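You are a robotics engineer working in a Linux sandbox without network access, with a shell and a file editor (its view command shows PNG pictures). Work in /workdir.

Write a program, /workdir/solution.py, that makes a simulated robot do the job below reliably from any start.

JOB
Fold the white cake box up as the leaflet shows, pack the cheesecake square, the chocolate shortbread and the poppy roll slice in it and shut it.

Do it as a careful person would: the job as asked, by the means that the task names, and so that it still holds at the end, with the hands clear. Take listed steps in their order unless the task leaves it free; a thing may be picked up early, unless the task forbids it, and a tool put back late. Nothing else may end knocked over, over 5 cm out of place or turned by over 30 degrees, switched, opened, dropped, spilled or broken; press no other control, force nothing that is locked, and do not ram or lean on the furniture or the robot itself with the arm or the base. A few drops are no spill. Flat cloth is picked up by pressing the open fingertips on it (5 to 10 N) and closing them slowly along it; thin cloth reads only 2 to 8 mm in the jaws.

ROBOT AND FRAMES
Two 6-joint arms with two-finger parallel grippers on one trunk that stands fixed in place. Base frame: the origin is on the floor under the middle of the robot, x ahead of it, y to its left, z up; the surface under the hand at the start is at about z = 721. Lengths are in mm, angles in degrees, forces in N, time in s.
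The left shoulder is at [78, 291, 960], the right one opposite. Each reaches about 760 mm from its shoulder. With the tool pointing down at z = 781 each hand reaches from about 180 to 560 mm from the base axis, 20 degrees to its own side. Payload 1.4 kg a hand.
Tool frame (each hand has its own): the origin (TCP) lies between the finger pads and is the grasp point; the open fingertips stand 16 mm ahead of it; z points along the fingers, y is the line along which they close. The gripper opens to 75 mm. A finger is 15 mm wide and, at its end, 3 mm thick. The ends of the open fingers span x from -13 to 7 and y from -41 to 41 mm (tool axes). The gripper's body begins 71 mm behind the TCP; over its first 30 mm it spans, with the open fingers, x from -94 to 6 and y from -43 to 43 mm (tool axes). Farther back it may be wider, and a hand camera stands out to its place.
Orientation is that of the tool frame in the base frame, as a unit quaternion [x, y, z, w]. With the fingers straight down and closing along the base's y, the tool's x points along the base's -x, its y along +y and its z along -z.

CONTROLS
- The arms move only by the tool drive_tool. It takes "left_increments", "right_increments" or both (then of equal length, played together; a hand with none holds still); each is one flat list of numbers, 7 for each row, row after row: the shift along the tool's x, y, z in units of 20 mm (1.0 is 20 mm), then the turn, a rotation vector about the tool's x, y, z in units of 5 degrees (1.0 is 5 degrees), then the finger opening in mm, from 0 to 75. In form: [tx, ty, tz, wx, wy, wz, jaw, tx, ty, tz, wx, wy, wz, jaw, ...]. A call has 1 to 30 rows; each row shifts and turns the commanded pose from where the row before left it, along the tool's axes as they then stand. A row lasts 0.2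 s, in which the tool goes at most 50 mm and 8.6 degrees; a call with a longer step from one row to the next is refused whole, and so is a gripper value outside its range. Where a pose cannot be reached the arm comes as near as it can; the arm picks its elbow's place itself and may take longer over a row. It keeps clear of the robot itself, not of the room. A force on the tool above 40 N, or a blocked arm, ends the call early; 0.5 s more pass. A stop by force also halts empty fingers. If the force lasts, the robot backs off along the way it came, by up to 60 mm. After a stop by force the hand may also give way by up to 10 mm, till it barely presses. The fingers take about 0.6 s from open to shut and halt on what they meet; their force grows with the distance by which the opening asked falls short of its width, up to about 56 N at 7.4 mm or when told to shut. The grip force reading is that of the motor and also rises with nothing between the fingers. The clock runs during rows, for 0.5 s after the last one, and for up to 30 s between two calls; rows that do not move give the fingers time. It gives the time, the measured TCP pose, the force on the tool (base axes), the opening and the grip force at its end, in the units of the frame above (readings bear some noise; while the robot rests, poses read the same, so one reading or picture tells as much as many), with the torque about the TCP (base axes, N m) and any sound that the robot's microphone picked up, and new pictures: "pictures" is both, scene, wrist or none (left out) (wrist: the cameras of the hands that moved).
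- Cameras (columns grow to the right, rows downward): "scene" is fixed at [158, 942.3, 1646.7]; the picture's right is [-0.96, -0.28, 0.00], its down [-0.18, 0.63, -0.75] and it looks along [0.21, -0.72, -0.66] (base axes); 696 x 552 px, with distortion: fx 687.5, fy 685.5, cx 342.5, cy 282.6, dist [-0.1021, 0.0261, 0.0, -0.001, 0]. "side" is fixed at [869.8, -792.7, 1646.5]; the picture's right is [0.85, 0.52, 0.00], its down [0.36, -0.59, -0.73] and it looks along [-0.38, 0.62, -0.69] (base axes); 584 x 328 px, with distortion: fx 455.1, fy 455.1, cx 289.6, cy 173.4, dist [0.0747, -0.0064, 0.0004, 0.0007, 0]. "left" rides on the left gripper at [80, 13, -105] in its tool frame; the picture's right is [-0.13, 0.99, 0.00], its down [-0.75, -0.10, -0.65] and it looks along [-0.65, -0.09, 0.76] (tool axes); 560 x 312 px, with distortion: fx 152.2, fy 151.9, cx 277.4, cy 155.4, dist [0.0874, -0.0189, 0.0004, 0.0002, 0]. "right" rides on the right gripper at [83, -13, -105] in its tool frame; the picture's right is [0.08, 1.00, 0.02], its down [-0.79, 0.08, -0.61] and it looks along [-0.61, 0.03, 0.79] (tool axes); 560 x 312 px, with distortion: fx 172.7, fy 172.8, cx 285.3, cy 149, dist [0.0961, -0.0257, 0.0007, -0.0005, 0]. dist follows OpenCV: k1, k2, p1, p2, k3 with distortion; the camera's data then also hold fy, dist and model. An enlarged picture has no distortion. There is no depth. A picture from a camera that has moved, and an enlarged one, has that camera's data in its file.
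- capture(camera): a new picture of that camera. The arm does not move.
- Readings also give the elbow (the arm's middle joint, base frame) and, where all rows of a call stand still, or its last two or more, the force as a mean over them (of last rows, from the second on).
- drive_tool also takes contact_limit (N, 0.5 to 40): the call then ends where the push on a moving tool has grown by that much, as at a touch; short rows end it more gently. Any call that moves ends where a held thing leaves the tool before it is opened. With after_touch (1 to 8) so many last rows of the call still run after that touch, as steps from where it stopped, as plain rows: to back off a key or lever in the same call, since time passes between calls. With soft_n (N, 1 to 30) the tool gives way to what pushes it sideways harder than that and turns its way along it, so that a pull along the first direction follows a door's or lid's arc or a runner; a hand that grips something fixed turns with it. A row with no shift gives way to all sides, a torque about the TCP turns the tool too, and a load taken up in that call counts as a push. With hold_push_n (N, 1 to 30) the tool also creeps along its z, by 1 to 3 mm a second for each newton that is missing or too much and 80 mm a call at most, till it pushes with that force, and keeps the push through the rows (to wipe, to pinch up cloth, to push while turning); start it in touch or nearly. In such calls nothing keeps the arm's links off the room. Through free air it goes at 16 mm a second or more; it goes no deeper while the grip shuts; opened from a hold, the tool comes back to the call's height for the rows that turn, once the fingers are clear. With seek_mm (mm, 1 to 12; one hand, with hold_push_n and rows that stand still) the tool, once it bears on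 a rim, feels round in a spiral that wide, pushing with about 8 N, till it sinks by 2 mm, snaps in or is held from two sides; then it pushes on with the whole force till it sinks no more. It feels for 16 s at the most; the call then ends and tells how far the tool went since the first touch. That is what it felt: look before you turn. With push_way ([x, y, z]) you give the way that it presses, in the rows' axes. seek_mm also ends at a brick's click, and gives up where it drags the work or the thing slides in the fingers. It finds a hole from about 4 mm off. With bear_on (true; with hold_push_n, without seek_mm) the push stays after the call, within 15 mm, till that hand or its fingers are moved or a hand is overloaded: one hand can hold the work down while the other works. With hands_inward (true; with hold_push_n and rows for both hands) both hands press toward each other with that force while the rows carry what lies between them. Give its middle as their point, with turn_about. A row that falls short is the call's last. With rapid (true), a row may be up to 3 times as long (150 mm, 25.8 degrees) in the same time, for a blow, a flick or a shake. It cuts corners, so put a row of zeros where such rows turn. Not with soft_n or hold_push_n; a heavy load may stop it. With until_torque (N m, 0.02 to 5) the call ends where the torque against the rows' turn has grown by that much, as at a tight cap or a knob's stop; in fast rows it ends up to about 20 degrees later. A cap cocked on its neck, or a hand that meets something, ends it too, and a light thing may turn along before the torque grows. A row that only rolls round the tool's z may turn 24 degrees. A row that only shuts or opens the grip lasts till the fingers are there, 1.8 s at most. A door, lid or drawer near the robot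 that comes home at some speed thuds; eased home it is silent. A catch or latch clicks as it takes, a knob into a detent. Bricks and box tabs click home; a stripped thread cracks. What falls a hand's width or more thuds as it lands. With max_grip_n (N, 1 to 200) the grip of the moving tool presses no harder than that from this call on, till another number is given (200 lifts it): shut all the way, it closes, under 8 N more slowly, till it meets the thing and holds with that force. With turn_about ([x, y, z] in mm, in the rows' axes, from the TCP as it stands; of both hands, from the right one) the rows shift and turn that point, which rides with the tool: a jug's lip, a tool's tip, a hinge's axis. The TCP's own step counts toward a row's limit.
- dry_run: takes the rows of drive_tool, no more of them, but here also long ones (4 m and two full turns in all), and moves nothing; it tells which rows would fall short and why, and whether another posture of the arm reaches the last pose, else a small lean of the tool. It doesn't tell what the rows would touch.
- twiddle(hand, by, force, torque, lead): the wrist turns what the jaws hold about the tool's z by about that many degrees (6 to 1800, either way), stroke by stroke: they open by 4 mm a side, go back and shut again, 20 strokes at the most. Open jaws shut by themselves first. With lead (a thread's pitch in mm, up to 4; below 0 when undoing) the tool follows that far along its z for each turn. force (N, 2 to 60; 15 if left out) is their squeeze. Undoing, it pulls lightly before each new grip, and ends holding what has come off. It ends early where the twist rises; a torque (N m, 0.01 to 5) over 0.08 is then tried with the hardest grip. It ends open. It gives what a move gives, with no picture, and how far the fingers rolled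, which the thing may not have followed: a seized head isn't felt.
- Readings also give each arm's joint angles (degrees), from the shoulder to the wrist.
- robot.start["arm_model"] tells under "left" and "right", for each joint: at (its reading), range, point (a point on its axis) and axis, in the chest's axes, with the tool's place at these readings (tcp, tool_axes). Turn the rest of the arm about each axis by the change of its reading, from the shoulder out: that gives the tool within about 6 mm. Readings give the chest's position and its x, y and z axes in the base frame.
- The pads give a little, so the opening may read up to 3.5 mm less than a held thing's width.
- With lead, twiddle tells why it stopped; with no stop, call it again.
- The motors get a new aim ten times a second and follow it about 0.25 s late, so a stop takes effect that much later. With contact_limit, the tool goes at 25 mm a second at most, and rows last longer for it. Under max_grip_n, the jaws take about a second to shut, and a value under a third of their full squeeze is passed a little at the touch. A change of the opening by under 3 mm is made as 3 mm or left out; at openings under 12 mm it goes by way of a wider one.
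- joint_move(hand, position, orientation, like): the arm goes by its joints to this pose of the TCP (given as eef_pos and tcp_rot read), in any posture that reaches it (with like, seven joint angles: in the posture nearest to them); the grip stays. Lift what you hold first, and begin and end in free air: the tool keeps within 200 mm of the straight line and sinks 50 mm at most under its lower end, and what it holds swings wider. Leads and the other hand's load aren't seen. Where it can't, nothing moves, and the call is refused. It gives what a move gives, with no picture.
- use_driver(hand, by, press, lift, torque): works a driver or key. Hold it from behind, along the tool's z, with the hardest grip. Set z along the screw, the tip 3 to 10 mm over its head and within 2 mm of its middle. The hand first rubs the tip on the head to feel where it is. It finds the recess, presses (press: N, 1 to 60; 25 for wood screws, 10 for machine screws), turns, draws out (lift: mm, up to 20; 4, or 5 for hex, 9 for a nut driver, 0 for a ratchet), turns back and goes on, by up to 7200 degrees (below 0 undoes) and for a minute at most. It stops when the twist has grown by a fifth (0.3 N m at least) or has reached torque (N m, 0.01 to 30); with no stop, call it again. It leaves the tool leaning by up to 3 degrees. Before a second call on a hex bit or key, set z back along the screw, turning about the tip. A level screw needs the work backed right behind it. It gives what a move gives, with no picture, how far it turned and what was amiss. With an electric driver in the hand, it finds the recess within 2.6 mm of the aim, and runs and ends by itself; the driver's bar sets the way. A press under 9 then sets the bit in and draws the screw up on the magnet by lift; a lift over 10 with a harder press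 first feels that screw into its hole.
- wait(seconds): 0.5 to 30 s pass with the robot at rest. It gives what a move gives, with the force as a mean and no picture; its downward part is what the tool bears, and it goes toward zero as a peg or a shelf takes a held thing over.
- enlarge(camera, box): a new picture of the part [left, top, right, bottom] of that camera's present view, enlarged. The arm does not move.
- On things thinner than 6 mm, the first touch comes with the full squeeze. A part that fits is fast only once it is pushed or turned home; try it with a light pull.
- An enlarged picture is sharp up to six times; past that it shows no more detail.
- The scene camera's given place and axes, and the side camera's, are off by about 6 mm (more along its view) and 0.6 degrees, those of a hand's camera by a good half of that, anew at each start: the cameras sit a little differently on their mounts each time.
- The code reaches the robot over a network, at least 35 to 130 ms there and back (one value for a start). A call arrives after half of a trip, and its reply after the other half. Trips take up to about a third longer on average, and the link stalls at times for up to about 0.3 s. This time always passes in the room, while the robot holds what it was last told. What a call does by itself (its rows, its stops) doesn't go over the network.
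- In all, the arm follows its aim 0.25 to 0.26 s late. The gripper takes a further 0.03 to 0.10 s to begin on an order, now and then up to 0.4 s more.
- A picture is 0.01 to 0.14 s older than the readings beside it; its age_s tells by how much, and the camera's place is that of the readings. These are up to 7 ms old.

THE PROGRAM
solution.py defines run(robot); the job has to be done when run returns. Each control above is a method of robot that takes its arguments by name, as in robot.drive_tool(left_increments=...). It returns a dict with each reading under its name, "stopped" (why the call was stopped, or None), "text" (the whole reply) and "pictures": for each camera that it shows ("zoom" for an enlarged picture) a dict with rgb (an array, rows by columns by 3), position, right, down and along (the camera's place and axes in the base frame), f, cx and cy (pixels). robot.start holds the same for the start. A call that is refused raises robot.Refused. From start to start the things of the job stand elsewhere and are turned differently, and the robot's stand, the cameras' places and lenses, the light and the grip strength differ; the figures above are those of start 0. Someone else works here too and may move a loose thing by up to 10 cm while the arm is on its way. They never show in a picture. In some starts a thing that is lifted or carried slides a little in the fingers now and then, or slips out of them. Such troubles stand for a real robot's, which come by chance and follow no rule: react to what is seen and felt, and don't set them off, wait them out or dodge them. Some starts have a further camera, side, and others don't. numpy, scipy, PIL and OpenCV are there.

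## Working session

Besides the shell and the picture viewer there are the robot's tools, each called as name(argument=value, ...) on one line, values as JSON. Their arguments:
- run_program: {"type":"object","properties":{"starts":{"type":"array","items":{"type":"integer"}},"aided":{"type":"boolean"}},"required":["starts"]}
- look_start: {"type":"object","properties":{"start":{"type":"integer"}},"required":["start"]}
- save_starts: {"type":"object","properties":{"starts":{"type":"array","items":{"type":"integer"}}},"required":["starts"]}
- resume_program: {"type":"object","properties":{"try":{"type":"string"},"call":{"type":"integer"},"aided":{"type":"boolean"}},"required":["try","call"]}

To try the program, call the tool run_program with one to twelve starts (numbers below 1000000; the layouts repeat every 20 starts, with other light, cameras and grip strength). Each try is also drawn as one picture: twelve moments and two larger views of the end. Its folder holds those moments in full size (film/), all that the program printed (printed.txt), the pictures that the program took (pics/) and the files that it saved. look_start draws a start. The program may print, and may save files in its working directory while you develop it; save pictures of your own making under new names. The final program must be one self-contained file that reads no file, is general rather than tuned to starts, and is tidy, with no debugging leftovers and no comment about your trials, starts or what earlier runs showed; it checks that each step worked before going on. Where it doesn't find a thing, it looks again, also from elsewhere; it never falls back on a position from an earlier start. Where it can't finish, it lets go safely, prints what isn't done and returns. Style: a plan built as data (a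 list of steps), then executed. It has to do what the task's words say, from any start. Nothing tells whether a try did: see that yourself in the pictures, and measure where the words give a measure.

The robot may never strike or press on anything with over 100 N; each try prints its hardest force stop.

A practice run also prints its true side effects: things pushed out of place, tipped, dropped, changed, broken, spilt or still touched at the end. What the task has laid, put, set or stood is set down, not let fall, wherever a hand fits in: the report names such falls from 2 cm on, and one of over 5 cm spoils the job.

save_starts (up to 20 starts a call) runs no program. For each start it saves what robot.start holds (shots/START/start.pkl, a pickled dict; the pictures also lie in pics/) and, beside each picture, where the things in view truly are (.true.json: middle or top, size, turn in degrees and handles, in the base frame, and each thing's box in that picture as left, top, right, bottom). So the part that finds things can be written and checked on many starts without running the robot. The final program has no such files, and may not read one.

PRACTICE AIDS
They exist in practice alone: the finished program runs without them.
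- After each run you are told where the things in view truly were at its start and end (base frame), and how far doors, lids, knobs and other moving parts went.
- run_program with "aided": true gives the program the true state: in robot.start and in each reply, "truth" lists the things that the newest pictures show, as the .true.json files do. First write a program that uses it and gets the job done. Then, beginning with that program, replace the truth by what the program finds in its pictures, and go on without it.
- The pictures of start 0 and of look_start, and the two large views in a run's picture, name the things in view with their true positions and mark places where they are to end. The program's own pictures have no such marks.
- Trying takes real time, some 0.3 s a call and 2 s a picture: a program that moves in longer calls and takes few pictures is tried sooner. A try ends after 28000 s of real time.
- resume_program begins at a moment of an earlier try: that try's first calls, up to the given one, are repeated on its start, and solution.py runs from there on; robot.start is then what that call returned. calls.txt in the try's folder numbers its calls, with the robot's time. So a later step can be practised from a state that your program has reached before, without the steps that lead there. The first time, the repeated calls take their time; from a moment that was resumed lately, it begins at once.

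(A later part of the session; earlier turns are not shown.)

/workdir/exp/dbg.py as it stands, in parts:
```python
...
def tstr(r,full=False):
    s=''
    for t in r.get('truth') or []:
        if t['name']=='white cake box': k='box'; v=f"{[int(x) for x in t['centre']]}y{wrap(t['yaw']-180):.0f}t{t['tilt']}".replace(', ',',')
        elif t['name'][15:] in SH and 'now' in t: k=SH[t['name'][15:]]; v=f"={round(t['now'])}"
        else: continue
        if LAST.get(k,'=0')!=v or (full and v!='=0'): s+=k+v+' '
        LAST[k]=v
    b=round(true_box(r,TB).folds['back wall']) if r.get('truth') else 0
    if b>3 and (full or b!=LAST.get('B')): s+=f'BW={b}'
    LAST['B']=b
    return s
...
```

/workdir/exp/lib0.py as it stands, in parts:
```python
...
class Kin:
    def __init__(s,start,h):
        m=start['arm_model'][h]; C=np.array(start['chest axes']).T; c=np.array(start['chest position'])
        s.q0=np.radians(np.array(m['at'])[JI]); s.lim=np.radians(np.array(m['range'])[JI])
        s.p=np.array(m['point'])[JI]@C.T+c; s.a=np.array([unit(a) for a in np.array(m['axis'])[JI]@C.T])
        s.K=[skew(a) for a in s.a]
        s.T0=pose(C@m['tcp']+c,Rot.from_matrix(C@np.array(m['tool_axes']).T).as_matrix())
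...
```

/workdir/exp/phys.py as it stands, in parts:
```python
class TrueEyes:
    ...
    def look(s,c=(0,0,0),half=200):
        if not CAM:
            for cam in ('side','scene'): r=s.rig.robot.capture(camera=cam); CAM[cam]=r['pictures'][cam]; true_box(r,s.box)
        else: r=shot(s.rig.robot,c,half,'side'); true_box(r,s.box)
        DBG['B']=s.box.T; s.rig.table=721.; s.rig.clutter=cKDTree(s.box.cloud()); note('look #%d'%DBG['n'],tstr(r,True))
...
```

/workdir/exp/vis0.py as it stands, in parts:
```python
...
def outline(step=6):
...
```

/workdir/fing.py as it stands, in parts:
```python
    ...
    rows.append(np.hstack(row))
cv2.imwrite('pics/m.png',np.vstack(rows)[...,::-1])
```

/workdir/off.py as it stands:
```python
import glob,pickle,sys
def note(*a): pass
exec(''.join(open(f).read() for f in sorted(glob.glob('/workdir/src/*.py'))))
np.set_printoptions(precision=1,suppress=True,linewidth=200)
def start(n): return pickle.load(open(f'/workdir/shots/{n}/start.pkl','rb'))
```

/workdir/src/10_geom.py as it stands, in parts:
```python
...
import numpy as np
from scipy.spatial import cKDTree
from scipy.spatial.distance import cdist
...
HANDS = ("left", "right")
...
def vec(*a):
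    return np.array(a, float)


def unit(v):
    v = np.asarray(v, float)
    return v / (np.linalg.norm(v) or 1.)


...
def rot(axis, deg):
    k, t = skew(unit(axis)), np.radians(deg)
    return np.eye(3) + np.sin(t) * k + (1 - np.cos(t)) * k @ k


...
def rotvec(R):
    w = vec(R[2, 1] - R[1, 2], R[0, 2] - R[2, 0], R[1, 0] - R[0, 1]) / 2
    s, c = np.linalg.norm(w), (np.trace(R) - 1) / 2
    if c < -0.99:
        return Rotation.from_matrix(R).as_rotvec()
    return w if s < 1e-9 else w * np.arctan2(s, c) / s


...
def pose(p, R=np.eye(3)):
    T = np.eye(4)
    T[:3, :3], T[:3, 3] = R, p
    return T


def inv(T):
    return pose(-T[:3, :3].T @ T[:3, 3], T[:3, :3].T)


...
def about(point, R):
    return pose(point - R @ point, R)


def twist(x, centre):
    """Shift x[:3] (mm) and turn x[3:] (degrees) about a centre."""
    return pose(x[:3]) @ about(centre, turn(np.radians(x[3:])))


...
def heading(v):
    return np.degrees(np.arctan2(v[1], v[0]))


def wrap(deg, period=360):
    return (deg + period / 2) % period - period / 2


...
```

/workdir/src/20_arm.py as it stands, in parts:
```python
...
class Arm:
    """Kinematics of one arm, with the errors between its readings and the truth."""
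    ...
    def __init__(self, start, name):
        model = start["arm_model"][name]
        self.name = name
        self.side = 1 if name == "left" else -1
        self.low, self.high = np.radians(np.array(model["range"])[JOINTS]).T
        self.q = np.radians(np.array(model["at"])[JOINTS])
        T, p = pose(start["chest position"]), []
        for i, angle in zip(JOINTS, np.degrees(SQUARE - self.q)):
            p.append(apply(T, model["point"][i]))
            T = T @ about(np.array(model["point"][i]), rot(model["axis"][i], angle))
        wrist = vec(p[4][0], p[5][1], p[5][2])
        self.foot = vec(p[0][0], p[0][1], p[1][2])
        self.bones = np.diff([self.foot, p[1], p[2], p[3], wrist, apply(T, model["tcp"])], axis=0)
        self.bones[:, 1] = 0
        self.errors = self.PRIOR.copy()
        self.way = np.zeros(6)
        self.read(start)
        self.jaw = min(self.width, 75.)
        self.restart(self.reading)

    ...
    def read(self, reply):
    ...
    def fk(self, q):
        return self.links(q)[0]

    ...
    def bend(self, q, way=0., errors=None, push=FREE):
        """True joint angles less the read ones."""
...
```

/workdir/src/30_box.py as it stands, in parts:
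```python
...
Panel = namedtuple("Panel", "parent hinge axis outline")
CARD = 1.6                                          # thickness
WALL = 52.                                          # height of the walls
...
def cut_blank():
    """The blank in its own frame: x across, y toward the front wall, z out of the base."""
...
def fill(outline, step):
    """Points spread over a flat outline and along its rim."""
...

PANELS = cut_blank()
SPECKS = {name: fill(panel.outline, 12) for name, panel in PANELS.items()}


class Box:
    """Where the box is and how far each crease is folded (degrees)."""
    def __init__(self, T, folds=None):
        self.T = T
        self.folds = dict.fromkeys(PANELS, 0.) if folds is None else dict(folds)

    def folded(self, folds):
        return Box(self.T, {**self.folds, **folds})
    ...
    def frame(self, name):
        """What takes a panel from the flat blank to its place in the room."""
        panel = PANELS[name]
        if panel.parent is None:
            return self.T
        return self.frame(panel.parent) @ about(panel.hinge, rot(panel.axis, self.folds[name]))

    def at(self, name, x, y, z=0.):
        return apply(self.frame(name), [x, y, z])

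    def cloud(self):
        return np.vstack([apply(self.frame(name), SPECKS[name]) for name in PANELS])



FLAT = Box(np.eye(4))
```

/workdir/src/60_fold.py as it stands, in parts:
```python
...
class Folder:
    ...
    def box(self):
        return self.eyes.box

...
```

View /workdir/pics/layouts.png

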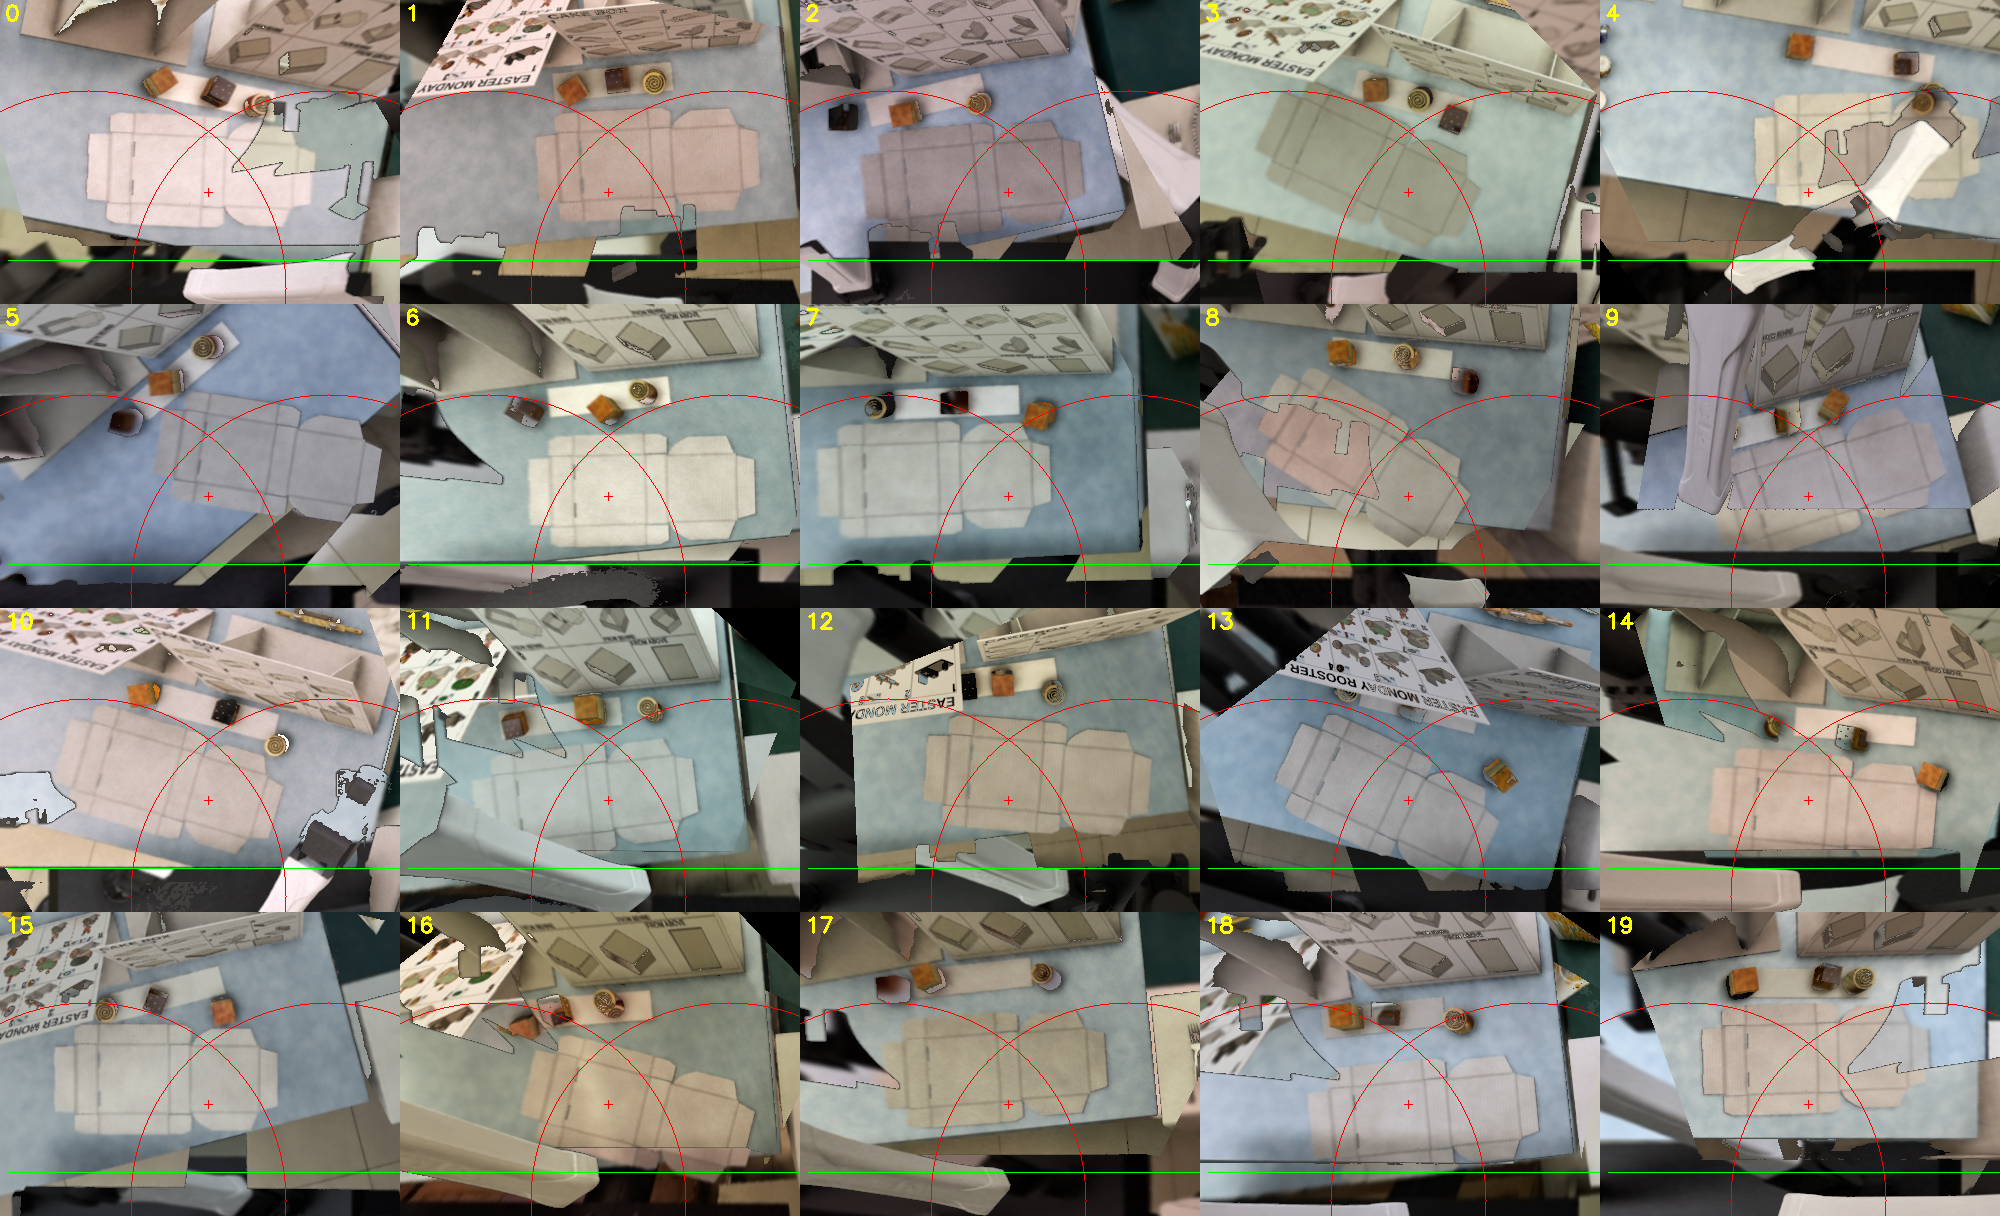

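```bash
cd /workdir && cat > t.py <<'E'
exec(open('off.py').read())
import json
T=[]
for n in (2,9,11,14,3,1):
    S=start(n)
    for c in ('left','right'):
        I=S['pictures'][c]['rgb']; L=np.log(cv2.GaussianBlur(I.astype(np.float32),(0,0),.8)+8); w=L[...,0]-L[...,2]
        T.append(cv2.resize(np.hstack([I,np.repeat(np.uint8(np.clip(128+w*300,0,255))[...,None],3,2)]),(800,223)))
cv2.imwrite('pics/m.png',np.vstack([np.hstack(T[i:i+2]) for i in range(0,12,2)])[...,::-1])
print({k:v for k,v in S['pictures']['left'].items() if k!='rgb'})
print({tuple(t['size']) for n in range(20) for f in glob.glob(f'shots/{n}/pics/*true.json') for t in json.load(open(f))['things'] if t['name']=='white cake box'})
print([(start(n)['pictures']['left']['rgb'].shape[:2],round(start(n)['pictures']['left']['f']),start(n)['pictures']['left'].get('model')) for n in range(20)])
print(np.array([np.r_[start(n)['left_eef_pos'],start(n)['right_eef_pos'],start(n)['chest position'],np.degrees(start(n)['chest axes'][2][:2])] for n in range(20)]).T)
E
python3 t.py | cut -c1-700
```

```text
{'position': array([ 268.6,  188.2, 1066.8]), 'right': array([0.1, 1. , 0. ]), 'down': array([ 0.7, -0.1,  0.7]), 'along': array([ 0.7, -0.1, -0.7]), 'f': 168.5, 'cx': 296.8, 'cy': 157.2, 'fy': 168.2, 'dist': array([ 0., -0., -0., -0.,  0.]), 'model': 'radial', 'age_s': 0.029}
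{(172.0, 179.0, 2.0)}
[((312, 560), 152, 'radial'), ((312, 560), 168, 'radial'), ((312, 560), 152, 'radial'), ((312, 560), 138, 'radial'), ((312, 560), 163, 'radial'), ((312, 560), 180, 'radial'), ((312, 560), 138, 'radial'), ((312, 560), 156, 'radial'), ((312, 560), 173, 'radial'), ((312, 560), 135, 'radial'), ((312, 560), 155, 'radial'), ((312, 560), 159, 'radial'), ((312, 560), 175, 'radial'), ((312, 560), 169, 'radial'), ((312, 560), 213, 'radial'), ((312, 560), 164, 'radial'), ((312, 560), 180, 'radial'), ((312, 560), 176, 'radial'), ((312, 560), 172, 'radial'), ((312, 560), 176, 'radial')]
[[ 299.1  353.9  357.3  333.2  266.7  354.4  317.5  390.4  342.1  279.5  346.7  309.7  371.7  336.4  271.3  285.5  325.5  360.4  308.4  311. ]
 [ 148.2  180.1  360.8  215.9   53.8  179.5  103.5  320.5  196.   181.7  179.8  237.2  130.9  212.1   52.9  272.8  228.2  305.6  125.3  128.2]
 [ 969.7  960.7  924.3  937.7  975.6  953.4  960.2  931.6  949.8 1007.2  929.5  931.5  932.7  965.5  989.4  985.4  967.2  933.2  992.5  968.2]
 [ 319.9  367.3  275.3  346.6  320.8  311.6  304.9  272.5  258.6  317.8  351.3  330.9  355.3  303.2  321.3  270.7  316.2  272.9  318.2  358.4]
 [ -92.4 -144.8   -6.1 -499.9 -230.6 -116.7 -133.4  -35.1  -83.6 -101.2 -495.7  -55.6 -172.2 -140.1 -228.   -47.9 -104.6  -27.5  -96.7 -166. ]
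 [ 933.1  923.1  971.2  938.8 1009.   982.8  999.   953.  1008.3  935.4  929.6  931.3  932.5  980.5  988.6  979.2  932.1  973.5  961.9  938.5]
 [   0.     0.2   -0.1   -0.    -0.     0.1   -0.    -0.1   -0.    -0.2   -0.1    0.     0.1    0.1    0.     0.1   -0.     0.1   -0.2   -0. ]
 [   0.1   -0.1   -0.1    0.1    0.1   -0.     0.2    0.1    0.    -0.2    0.1    0.     0.1   -0.    -0.2    0.     0.    -0.    -0.     0. ]
 [ 960.1  960.1  960.   960.   959.9  960.1  960.   960.   960.   960.   960.1  960.   960.1  959.9  959.8  960.   960.   959.9  960.1  959.8]
 [   0.     0.     0.     0.     0.     0.     0.     0.     0.     0.     0.     0.     0.     0.     0.     0.     0.     0.     0.     0. ]
 [   0.     0.     0.     0.     0.     0.     0.     0.     0.     0.     0.     0.     0.     0.     0.     0.     0.     0.     0.     0. ]]
```

View /workdir/pics/m.png

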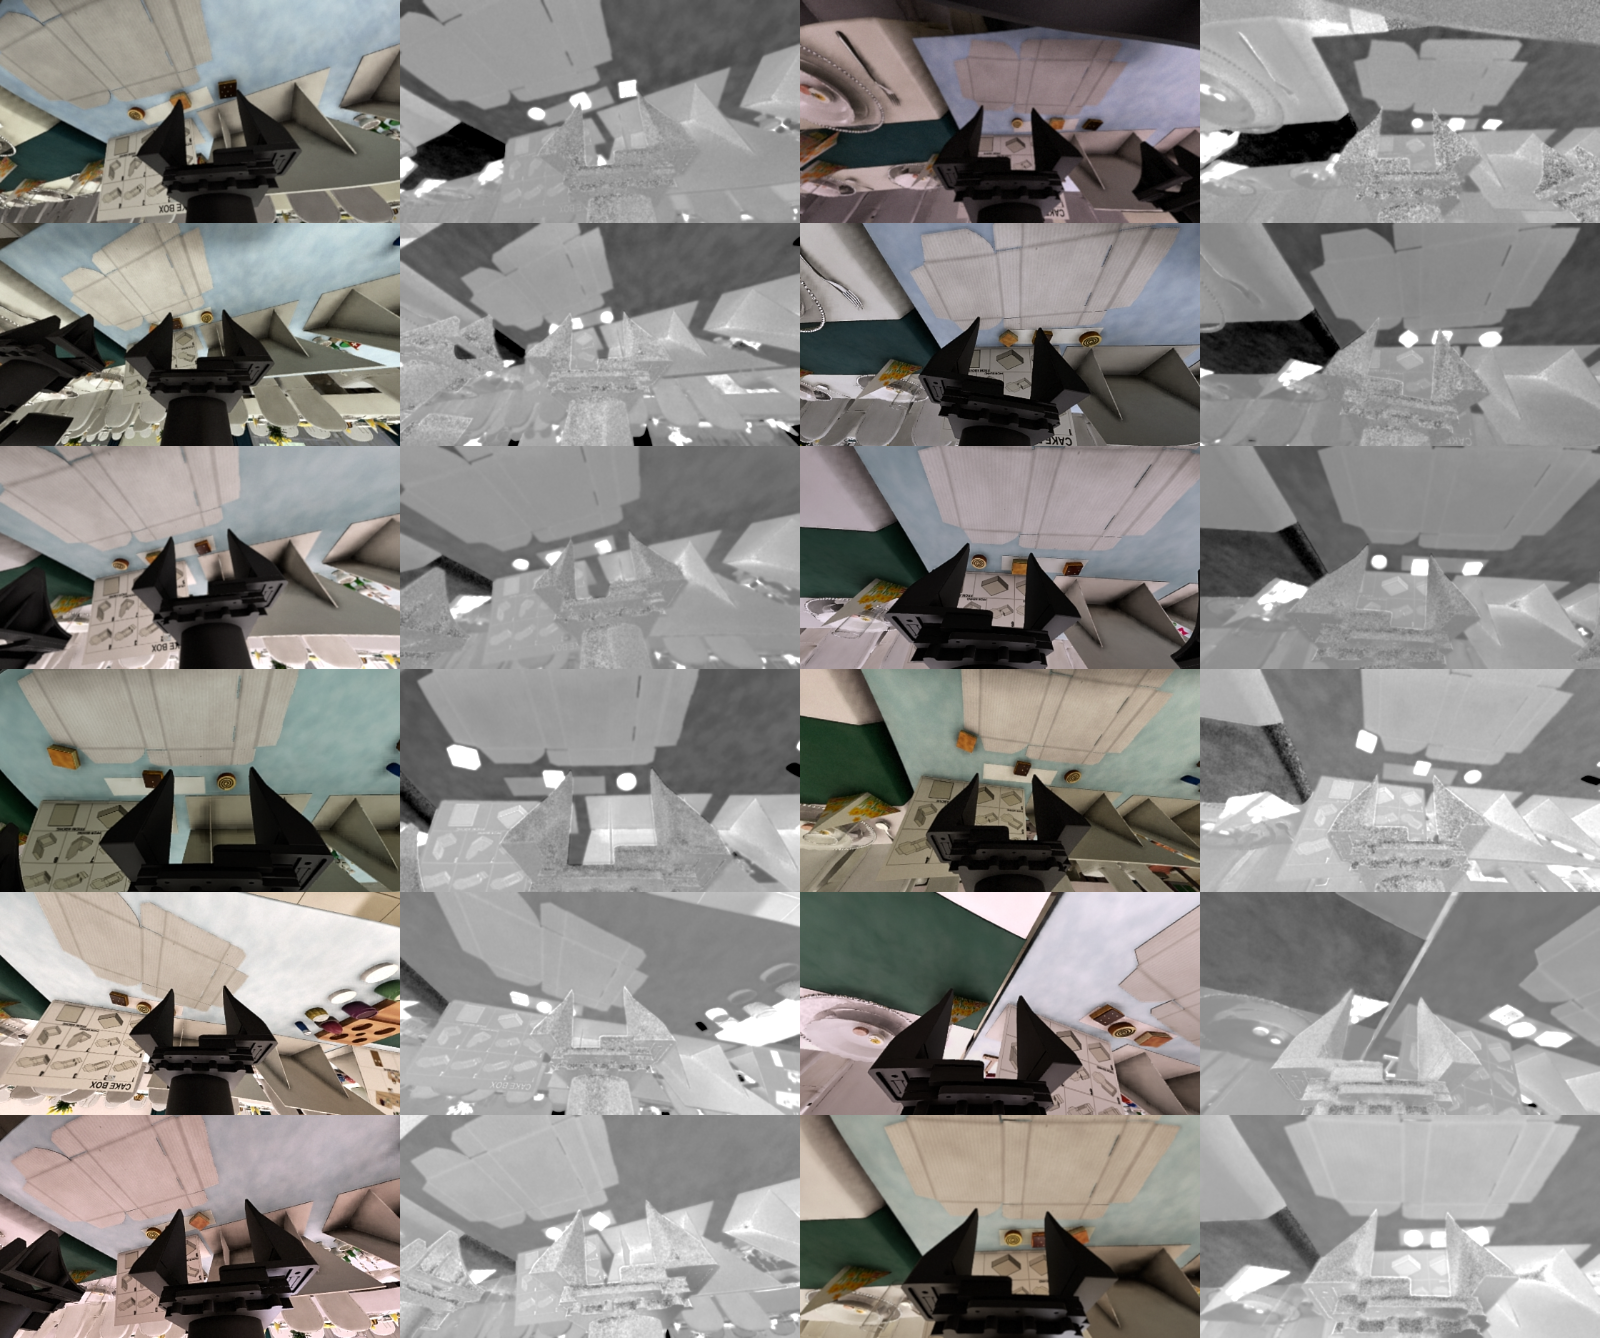

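```bash
cd /workdir && python3 - <<'E'
s=open('src/30_box.py').read()
s=s.replace('''PANELS = cut_blank()
SPECKS = {name: fill(panel.outline, 12) for name, panel in PANELS.items()}
''','''def panel_at(points):
    """The number of the panel at some points of the flat blank, or -1."""
    cell = np.clip(np.rint(2 * (points[..., :2] + 400)), 0, len(CHART) - 1).astype(int)
    return CHART[cell[..., 1], cell[..., 0]]


def chart_blank():
    chart = np.full((1600, 1600), -1, np.int16)
    for k, panel in enumerate(PANELS.values()):
        cv2.fillPoly(chart, [np.int32(np.rint(2 * (panel.outline[:, :2] + 400)))], k)
    return chart


def trace_edges(step=5.):
    """Points on the cut edges and creases: panel, place, outward direction, whether cut."""
    found = []
    for k, panel in enumerate(PANELS.values()):
        for a, b in zip(panel.outline, np.roll(panel.outline, -1, 0)):
            out, n = np.cross(unit(b - a), Z), int(np.linalg.norm(b - a) / step)
            for p in a + (np.arange(n)[:, None] + .5) / max(n, 1) * (b - a):
                beside = NAMES[panel_at(p + .7 * out)] if panel_at(p + .7 * out) >= 0 else ""
                if not beside or PANELS[beside].parent != NAMES[k]:
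                    found.append((k, p, out, beside != panel.parent))
    return Edges(*map(np.array, zip(*found)))


def family(name):
    """A panel and all that hang on it."""
    return [name] + [n for child, panel in PANELS.items() if panel.parent == name for n in family(child)]


PANELS = cut_blank()
NAMES = list(PANELS)
CHART = chart_blank()
EDGES = trace_edges()
SPECKS = {name: fill(panel.outline, 12) for name, panel in PANELS.items()}
''')
s=s.replace('''CARD = 1.6 ''','''Edges = namedtuple("Edges", "panel point out cut")
CARD = 1.6 ''')
s=s.replace('''        self.T = T
        self.folds = dict.fromkeys(PANELS, 0.) if folds is None else dict(folds)
''','''        self.T = T
        self.folds = dict.fromkeys(PANELS, 0.) if folds is None else dict(folds)
        self.frames = {"base": T}
''')
s=s.replace('''        panel = PANELS[name]
        if panel.parent is None:
            return self.T
        return self.frame(panel.parent) @ about(panel.hinge, rot(panel.axis, self.folds[name]))
''','''        if name not in self.frames:
            panel = PANELS[name]
            self.frames[name] = self.frame(panel.parent) @ about(panel.hinge, rot(panel.axis, self.folds[name]))
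        return self.frames[name]
''')
s=s.replace('''for name in PANELS])



FLAT''','''for name in PANELS])

    def sight(self, eye, points):
        """How far each point lies behind each panel as seen from an eye; nan beside the panel."""
        frames = np.array([inv(self.frame(name)) for name in PANELS])
        a = (frames[:, :3, :3] @ eye + frames[:, :3, 3])[:, None]
        rays = (points - eye) @ np.swapaxes(frames[:, :3, :3], 1, 2)
        t = -a[..., 2] / (rays[..., 2] + 1e-9)
        hit = (t > 0) & (panel_at(a + t[..., None] * rays) == np.arange(len(frames))[:, None])
        return np.where(hit, (1 - t) * np.linalg.norm(points - eye, axis=1), np.nan)


FLAT''')
open('src/30_box.py','w').write(s)
E
cat > src/50_view.py <<'E'


# ---------------------------------------------------------------- pictures

CELL = 4.                                           # millimetres to a cell of the table's map
GROUND = np.stack(np.meshgrid(np.arange(0, 860, CELL), np.arange(-700, 760, CELL), [0.], indexing="ij"), -1)[:, :, 0]
WIDEST = 3.2                                        # squared tangent up to which the lens model holds


def cells(points):
    """The map's indices under some points."""
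    index = np.clip(np.rint((points - GROUND[0, 0])[..., :2] / CELL), 0, np.array(GROUND.shape[:2]) - 1)
    return tuple(np.moveaxis(index.astype(int), -1, 0))


def disc(radius):
    return cv2.getStructuringElement(cv2.MORPH_ELLIPSE, (2 * int(radius) + 1,) * 2)


def best_steps(strength, reach, least):
    """Where along each profile (half pixels apart) the likeliest step is, and if there is one."""
    offsets = (np.arange(strength.shape[1]) - (strength.shape[1] - 1) / 2) / 2
    peak = (strength >= np.roll(strength, 1, 1)) & (strength >= np.roll(strength, -1, 1)) & (strength > least)
    merit = (peak * np.minimum(strength, 3 * least) * np.exp(-(offsets / reach) ** 2))[:, 1:-1]
    i, j = np.arange(len(merit)), merit.argmax(1) + 1
    a, b, c = strength[i, j - 1], strength[i, j], strength[i, j + 1]
    return offsets[j] + (a - c) / np.minimum(a - 2 * b + c, -1e-3) / 4, merit.max(1) > 0


class View:
    """A picture and the place that it was taken from.

    Its layers are brightness and tone. Tone is red against blue: 0 on the table, 1 on white
    card, and far more on anything baked."""

    def __init__(self, picture, table, arm=None):
        self.rgb = np.asarray(picture["rgb"])
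        self.f, self.c = vec(picture["f"], picture.get("fy", picture["f"])), vec(picture["cx"], picture["cy"])
        self.lens = np.array(picture.get("dist", np.zeros(5)), float)
        axes = np.array([picture["right"], picture["down"], picture["along"]]).T
        self.T = self.given = pose(picture["position"], Rotation.from_matrix(axes).as_matrix())
        self.arm = arm
        if arm:
            self.posture = arm.q, arm.way, arm.push
            self.mount = inv(arm.fk(arm.q)) @ self.given
            self.T = self.place(arm.errors)
        logs = np.log(cv2.GaussianBlur(self.rgb.astype(np.float32), (0, 0), .7) + 8)
        light, warmth = logs.mean(2), logs[..., 0] - logs[..., 2]
        self.layers = np.dstack([light, *(f(warmth, disc(3)) for f in (cv2.erode, cv2.dilate)),
                                 cv2.erode(light, disc(3))])
        samples, seen = self.read(GROUND[30:160:2, 50:-50:2] + table * Z)
        bright, cool, warm, darkest = samples[seen].T if seen.any() else self.layers.reshape(-1, 4).T
        white = np.percentile(bright, 75)
        rim = (darkest > white - .7) & (warm - cool > .12) & (warm - cool < .7)
        cool, warm = (np.median(cool[rim]), np.median(warm[rim])) if rim.sum() > 8 else (-.2, .1)
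        self.tones = cool, warm
        self.layers = np.float32(np.dstack([light - white, (warmth - cool) / (warm - cool)]))

    def place(self, errors):
        q, way, push = self.posture
        return self.arm.fk(q + self.arm.bend(q, way, errors, push)) @ twist(errors[6:12], self.mount[:3, 3]) @ self.mount

    def sway(self):
        """The camera's shift and turn for a unit of each of the arm's errors."""
        here = inv(self.place(self.arm.errors))
        moves = [self.place(self.arm.errors + step) @ here for step in .01 * np.eye(len(Arm.PRIOR))]
        return np.array([np.r_[T[:3, 3], rotvec(T[:3, :3])] for T in moves]).T / .01

    def project(self, points):
        """Pixels, and whether they are in the picture."""
        p = (points - self.T[:3, 3]) @ self.T[:3, :3]
        x, y = np.moveaxis(p[..., :2] / np.maximum(p[..., 2:], 1), -1, 0)
        r = np.minimum(x * x + y * y, WIDEST)
        k1, k2, p1, p2 = self.lens[:4]
        grow = 1 + r * (k1 + k2 * r) + 2 * (p1 * y + p2 * x)
        pixels = np.stack([x * grow + p2 * r, y * grow + p1 * r], -1) * self.f + self.c
        size = np.array(self.rgb.shape[1::-1])
        return pixels, (p[..., 2] > 15) & (r < WIDEST) & (np.abs(pixels - size / 2) < size / 2 - 3).all(-1)

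    def sample(self, pixels):
        return np.stack([map_coordinates(layer, np.moveaxis(pixels, -1, 0), order=1, mode="nearest")
                         for layer in self.layers.T], -1)

    def read(self, points):
        pixels, seen = self.project(points)
        return self.sample(pixels), seen

    def kinds(self, points):
        """Whether table, something white or something baked is seen in line with some points."""
        samples, seen = self.read(points)
        light, tone = np.moveaxis(samples, -1, 0)
        lit = seen & (light > -1.1)
        return np.array([lit & (tone > -.7) & (tone < .45), lit & (tone > .55) & (tone < 2), seen & (tone > 2)])

    def profiles(self, pixels, normals, reach):
        steps = np.arange(-reach - 1, reach + 1.1, .5)
        return np.moveaxis(self.sample(pixels[:, None] + steps[:, None] * normals[:, None]), -1, 0)

    def leverage(self, points, normals):
        """Pixels along the normals for each millimetre that the points shift."""
        moved = self.project(points[:, None] + np.r_[np.zeros((1, 3)), np.eye(3) / 10])[0]
        return 10 * np.einsum("nij,nj->ni", moved[:, 1:] - moved[:, :1], normals)

    def match(self, box, reach, names=NAMES):
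        """The box's edge points that are in sight, and how far off they are found in the picture."""
        eye = self.T[:3, 3]
        folds = np.array([box.folds[name] for name in NAMES])
        use = np.isin(EDGES.panel, [NAMES.index(n) for n in names]) & (EDGES.cut | (folds[EDGES.panel] > 40))
        panel, point, out, cut = (column[use] for column in EDGES)
        frames = np.array([box.frame(name) for name in NAMES])[panel]
        points = np.einsum("nij,nj->ni", frames[:, :3, :3], point) + frames[:, :3, 3]
        out, face = np.einsum("nij,nj->ni", frames[:, :3, :3], out), frames[:, :3, 2]
        across = np.cross(points - eye, np.cross(face, out))
        across /= np.linalg.norm(across, axis=1)[:, None]
        slant = (across * out).sum(1)
        across *= np.sign(slant)[:, None]
        points = points + CARD / 2 * np.where(cut[:, None], np.sign((across * face).sum(1))[:, None] * face, across)
        pixels, seen = self.project(points)
        along = self.project(points + np.cross(face, out))[0] - pixels
        normals = along[:, ::-1] * [1, -1] / (np.linalg.norm(along, axis=1)[:, None] + 1e-9)
        normals *= np.sign(((self.project(points + across)[0] - pixels) * normals).sum(1))[:, None]
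        inside, outside = (box.sight(eye, points + side * across) for side in (-3, 4))
        inside[panel, np.arange(len(panel))] = np.nan
        seen &= ~(inside > 6).any(0) & ~(outside > -8).any(0)
        rim = np.isnan(outside).all(0)
        light, tone = self.profiles(pixels, normals, reach)
        seen &= light[:, light.shape[1] // 2 - 4:][:, :9].max(1) > -1.3
        lit, tone = light > -1.3, np.clip(tone, -.3, 1.3)
        fall = (tone[:, :-4] - tone[:, 4:]) * lit[:, :-4] * lit[:, 4:]
        step = np.abs(light[:, :-4] - light[:, 4:]) * lit[:, :-4] * lit[:, 4:] * 3 * (reach < 5)
        offsets, found = best_steps(np.where(rim[:, None], fall, step), reach, .2)
        return Match(*(column[seen] for column in (panel, points, normals, rim, offsets, found)))


Match = namedtuple("Match", "panel points normals rim offsets found")
E
cat > src/52_eyes.py <<'E'


# ---------------------------------------------------------------- finding the box

def search(views, box, turns, reach):
    """The shift and turn of the box that best cover what is white and leave the table bare."""
    half = int(380 / CELL)
    cloud, centre = box.cloud(), box.T[:3, 3]
    layer = np.rint((cloud[:, 2] - centre[2]) / 17)
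    maps = {}
    for k in np.unique(layer[layer < 5]):
        table, white, _ = sum(view.kinds(GROUND + (centre[2] + 17 * k) * Z) * 1. for view in views)
        maps[k] = np.float32((white / 2 - table) / np.maximum(1, table + white))
    near = np.linalg.norm((GROUND - centre)[..., :2], axis=-1)
    found = []
    for angle in turns:
        spots, score = np.rint((cloud - centre) @ rot(Z, angle).T / CELL).astype(int)[:, :2] + half, 0
        for k, evidence in maps.items():
            shape = np.zeros((2 * half + 1,) * 2, np.float32)
            shape[tuple(spots[layer == k].T)] = 1
            shape = cv2.morphologyEx(shape, cv2.MORPH_CLOSE, np.ones((5, 5)))
            if k == 0:
                shape = 2 * shape - cv2.erode(shape, disc(6)) - cv2.dilate(shape, disc(5))
            score = score + cv2.filter2D(evidence, -1, shape, borderType=cv2.BORDER_CONSTANT)
        score = np.where(near < reach, score, -np.inf)
        found.append((score.max(), angle, GROUND.reshape(-1, 3)[score.argmax()]))
    _, angle, spot = max(found, key=lambda f: f[0])
    return box.moved(pose(spot + centre[2] * Z, rot(Z, angle) @ box.T[:3, :3]))


def fit(views, box, doubts, reaches, arms=()):
    """Fit the box's place and the doubtful folds to its edges; with arms, their errors too.

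    Gives the box and how sure it is: the standard errors of x, y, z, turn and those folds."""
    names, n = list(doubts), len(Arm.PRIOR)
    own = 5 + len(names)
    first = own + n * len(arms)
    spread = np.r_[30, 30, 10 if arms else .01, 8, list(doubts.values()), .5, np.tile(Arm.SPREAD, len(arms)),
                   np.ravel([np.repeat([.6, .1] if view.arm else [8, .8], 3) for view in views])]
    x = np.zeros(len(spread))
    x[own:first] = np.ravel([arm.errors - Arm.PRIOR for arm in arms])
    sways = [view.sway() if view.arm in arms else None for view in views]

    def adopt():
        for i, arm in enumerate(arms):
            arm.errors = Arm.PRIOR + x[own + n * i:][:n]
        for view, jitter in zip(views, x[first:].reshape(-1, 6)):
            T = view.place(view.arm.errors) if view.arm else view.given
            view.T = twist(jitter, T[:3, 3]) @ T
        return Box(pose(box.T[:3, 3] + x[:3], rot(Z, x[3]) @ box.T[:3, :3]), {
            **box.folds, **{name: max(0., box.folds[name] + dx) for name, dx in zip(names, x[4:])}})

    def turning(point, axis):
        return np.radians(np.r_[np.cross(point, axis), axis])

    for reach in reaches:
        shape, rows, misses = adopt(), [], []
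        hinges = [turning(shape.at(name, *PANELS[name].hinge), shape.frame(name)[:3, :3] @ PANELS[name].axis)
                  for name in names]
        moves = np.array([*np.eye(6)[:3], turning(shape.T[:3, 3], Z), *hinges]).T
        for k, view in enumerate(views):
            found = view.match(shape, reach)
            panel, points, normals, rim, offsets, _ = (column[found.found] for column in found)
            pull = view.leverage(points, normals)
            pull = np.c_[pull, np.cross(points, pull)]
            J = np.zeros((len(pull), len(x)))
            J[:, :own - 1], J[:, own - 1] = pull @ moves, rim
            for i, name in enumerate(names):
                J[:, 4 + i] *= np.isin(panel, [NAMES.index(member) for member in family(name)])
            if view.arm in arms:
                J[:, own + n * arms.index(view.arm):][:, :n] = -pull @ sways[k]
            J[:, first + 6 * k:][:, :6] = -pull @ np.array(
                [*np.eye(6)[:3], *(turning(view.T[:3, 3], axis) for axis in np.eye(3))]).T
            rows.append(J)
            misses.append(offsets - x[own - 1] * rim)
        J, miss, step, scale = np.vstack(rows), np.hstack(misses), np.zeros(len(x)), max(.8, reach / 3.5)
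        for _ in range(4):
            weight = (scale + (miss - J @ step) ** 2 / scale) ** -2
            H = J.T @ (J * weight[:, None]) + np.diag(spread ** -2)
            step = np.linalg.solve(H, J.T @ (weight * miss) - x / spread ** 2)
        x += step
    return adopt(), np.sqrt(np.diag(np.linalg.inv(H)))[:own - 1]


def support(views, box, names=NAMES):
    """The share of the edge points in sight that are found where the box has them, and their number."""
    good = np.hstack([m.found & (np.abs(m.offsets) < 1.3) for m in (view.match(box, 2, names) for view in views)])
    return good.sum() / max(1, len(good)), good.sum()
E
sed -i 's/^from scipy.spatial import cKDTree/from scipy.ndimage import map_coordinates\nfrom scipy.spatial import cKDTree/' src/10_geom.py
cat >> off.py <<'E'
import json,time
def things(n): return {t['name']:t for f in glob.glob(f'/workdir/shots/{n}/pics/*true.json') for t in json.load(open(f))['things']}
def draw(v,box,reach=3,k=2):
    I=cv2.resize(v.rgb,None,fx=k,fy=k,interpolation=cv2.INTER_CUBIC); m=v.match(box,reach)
    for p,n,o,f,r in zip(v.project(m.points)[0],m.normals,m.offsets,m.found,m.rim):
        cv2.circle(I,tuple(np.int32(np.rint((p+.5)*k-.5))),1,((0,255,0) if r else (0,0,255)) if f and abs(o)<1.3 else (255,0,0),-1)
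    return I
def sheet(T,c):
    T=T+[T[0]*0]*(-len(T)%c); cv2.imwrite('/workdir/pics/m.png',np.vstack([np.hstack(T[i:i+c]) for i in range(0,len(T),c)])[...,::-1])
def xyw(b): return np.r_[b.T[:3,3],heading(b.T[:3,0])]
E
cat > t.py <<'E'
exec(open('off.py').read())
for n in range(20):
    S=start(n); t=things(n)['white cake box']; tr=np.r_[t['centre'],wrap(t['yaw']-180)]; t0=time.time()
    arms={h:Arm(S,h) for h in HANDS}; V=[View(p,721,arms.get(c)) for c,p in S['pictures'].items()]
    b=search(V,Box(pose([350,0,722])),range(0,360,4),600); t1=time.time()
    c,sd=fit(V,b,{},(24,18,12,8,5,3,2),list(arms.values()))
    print(n,xyw(b)-tr,xyw(c)-tr,sd,[round(support([v],c)[0],2) for v in V],'%.1f %.1f'%(t1-t0,time.time()-t1))
E
python3 t.py 2>&1 | sed 's/np.float64//g' | cut -c1-170
```

```text
0 [-3.  6.  0.  3.] [3.3 0.9 3.  0.1] [3.1 3.4 3.5 0.3] [(0.96), (0.96), (0.96), (0.92)] 0.5 0.1
1 [-1. -5. 10.  0.] [ 2.  -2.   0.9 -0.5] [3.1 3.7 3.5 0.4] [(0.94), (0.98), (0.97), (0.95)] 0.5 0.1
2 [16.  1.  8. -2.] [-4.1 -0.1 -2.9 -0.4] [3.4 3.6 3.5 0.4] [(0.99), (0.97), (0.99), (0.9)] 0.5 0.1
3 [-10.  10.  -5.   1.] [ 3.3 -2.  -1.4  0.2] [3.5 3.8 3.6 0.3] [(0.99), (1.0), (0.96), (0.72)] 0.5 0.1
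4 [-3.  7. -3. -1.] [-1.7  2.2  0.3  0.2] [3.5 3.4 3.5 0.4] [(0.78), (0.9), (0.91), (0.88)] 0.5 0.1
5 [-10.  -2.   1.   1.] [ 2.6  1.5  1.6 -0. ] [3.7 3.8 3.8 0.3] [(0.67), (0.59), (0.87), (0.63)] 0.5 0.1
6 [-5. -4. -5.  3.] [-7.2  0.7  0.   0.6] [3.6 3.4 3.5 0.3] [(1.0), (0.98), (0.98), (0.97)] 0.5 0.1
7 [-8.  8.  1. -2.] [-9.5 -0.5 -2.1  0.2] [3.9 3.7 3.9 0.4] [(0.99), (0.98), (0.99), (0.69)] 0.5 0.1
8 [ 5. 11. 10. -1.] [ 4.1 -0.2 -0.9 -0.4] [3.4 3.5 3.5 0.4] [(0.71), (0.71), (0.98), (0.75)] 0.5 0.1
9 [ -1. -10.  -2.  -1.] [ 2.6  4.6 -1.9  0.5] [3.4 3.4 3.5 0.3] [(0.74), (0.88), (0.89), (0.87)] 0.5 0.1
10 [7. 4. 4. 0.] [10.   3.9  3.5 -0.3] [4.  4.2 4.2 0.3] [(0.98), (0.98), (0.99), (0.7)] 0.5 0.1
11 [-3. -3.  1.  0.] [10.4  0.8  0.1 -0.9] [3.3 3.5 3.5 0.4] [(0.72), (1.0), (0.99), (0.99)] 0.5 0.1
12 [-1. -5.  0.  1.] [ 0.1  0.3 -2.3 -0. ] [3.1 3.6 3.5 0.4] [(0.84), (0.97), (0.99), (0.7)] 0.5 0.1
13 [-5.  4.  1.  1.] [ 0.9 -1.6 -0.8  0.1] [3.5 3.7 3.7 0.3] [(0.89), (1.0), (1.0), (0.9)] 0.5 0.1
14 [-5. -1.  4.  1.] [ 2.8  1.6 -2.4 -0.1] [3.5 3.4 3.4 0.4] [(0.91), (0.99), (1.0), (0.92)] 0.5 0.1
15 [  5. -13.   8.   0.] [ 8.3 -4.   5.2  0.1] [3.6 3.3 3.5 0.3] [(0.97), (0.98), (0.97), (0.89)] 0.5 0.1
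16 [ 3.  5.  1. -2.] [-0.7 -2.5 -3.  -0.3] [3.6 3.6 3.5 0.4] [(0.93), (0.97), (0.99), (0.75)] 0.5 0.1
17 [ 2.  6. -1.  0.] [-0.5 -0.3  1.5  0.1] [3.5 3.6 3.8 0.3] [(0.99), (0.99), (0.99), (0.95)] 0.5 0.1
18 [-12.   6.  -6.   2.] [ 6.8 -1.2  2.8 -0.1] [3.8 3.7 3.6 0.4] [(0.96), (0.99), (0.99), (0.76)] 0.5 0.1
19 [ 1. 11. -6. -2.] [ 1.7  1.4 -2.3 -0.2] [3.2 3.5 3.5 0.3] [(1.0), (0.99), (0.99), (0.97)] 0.5 0.1
```

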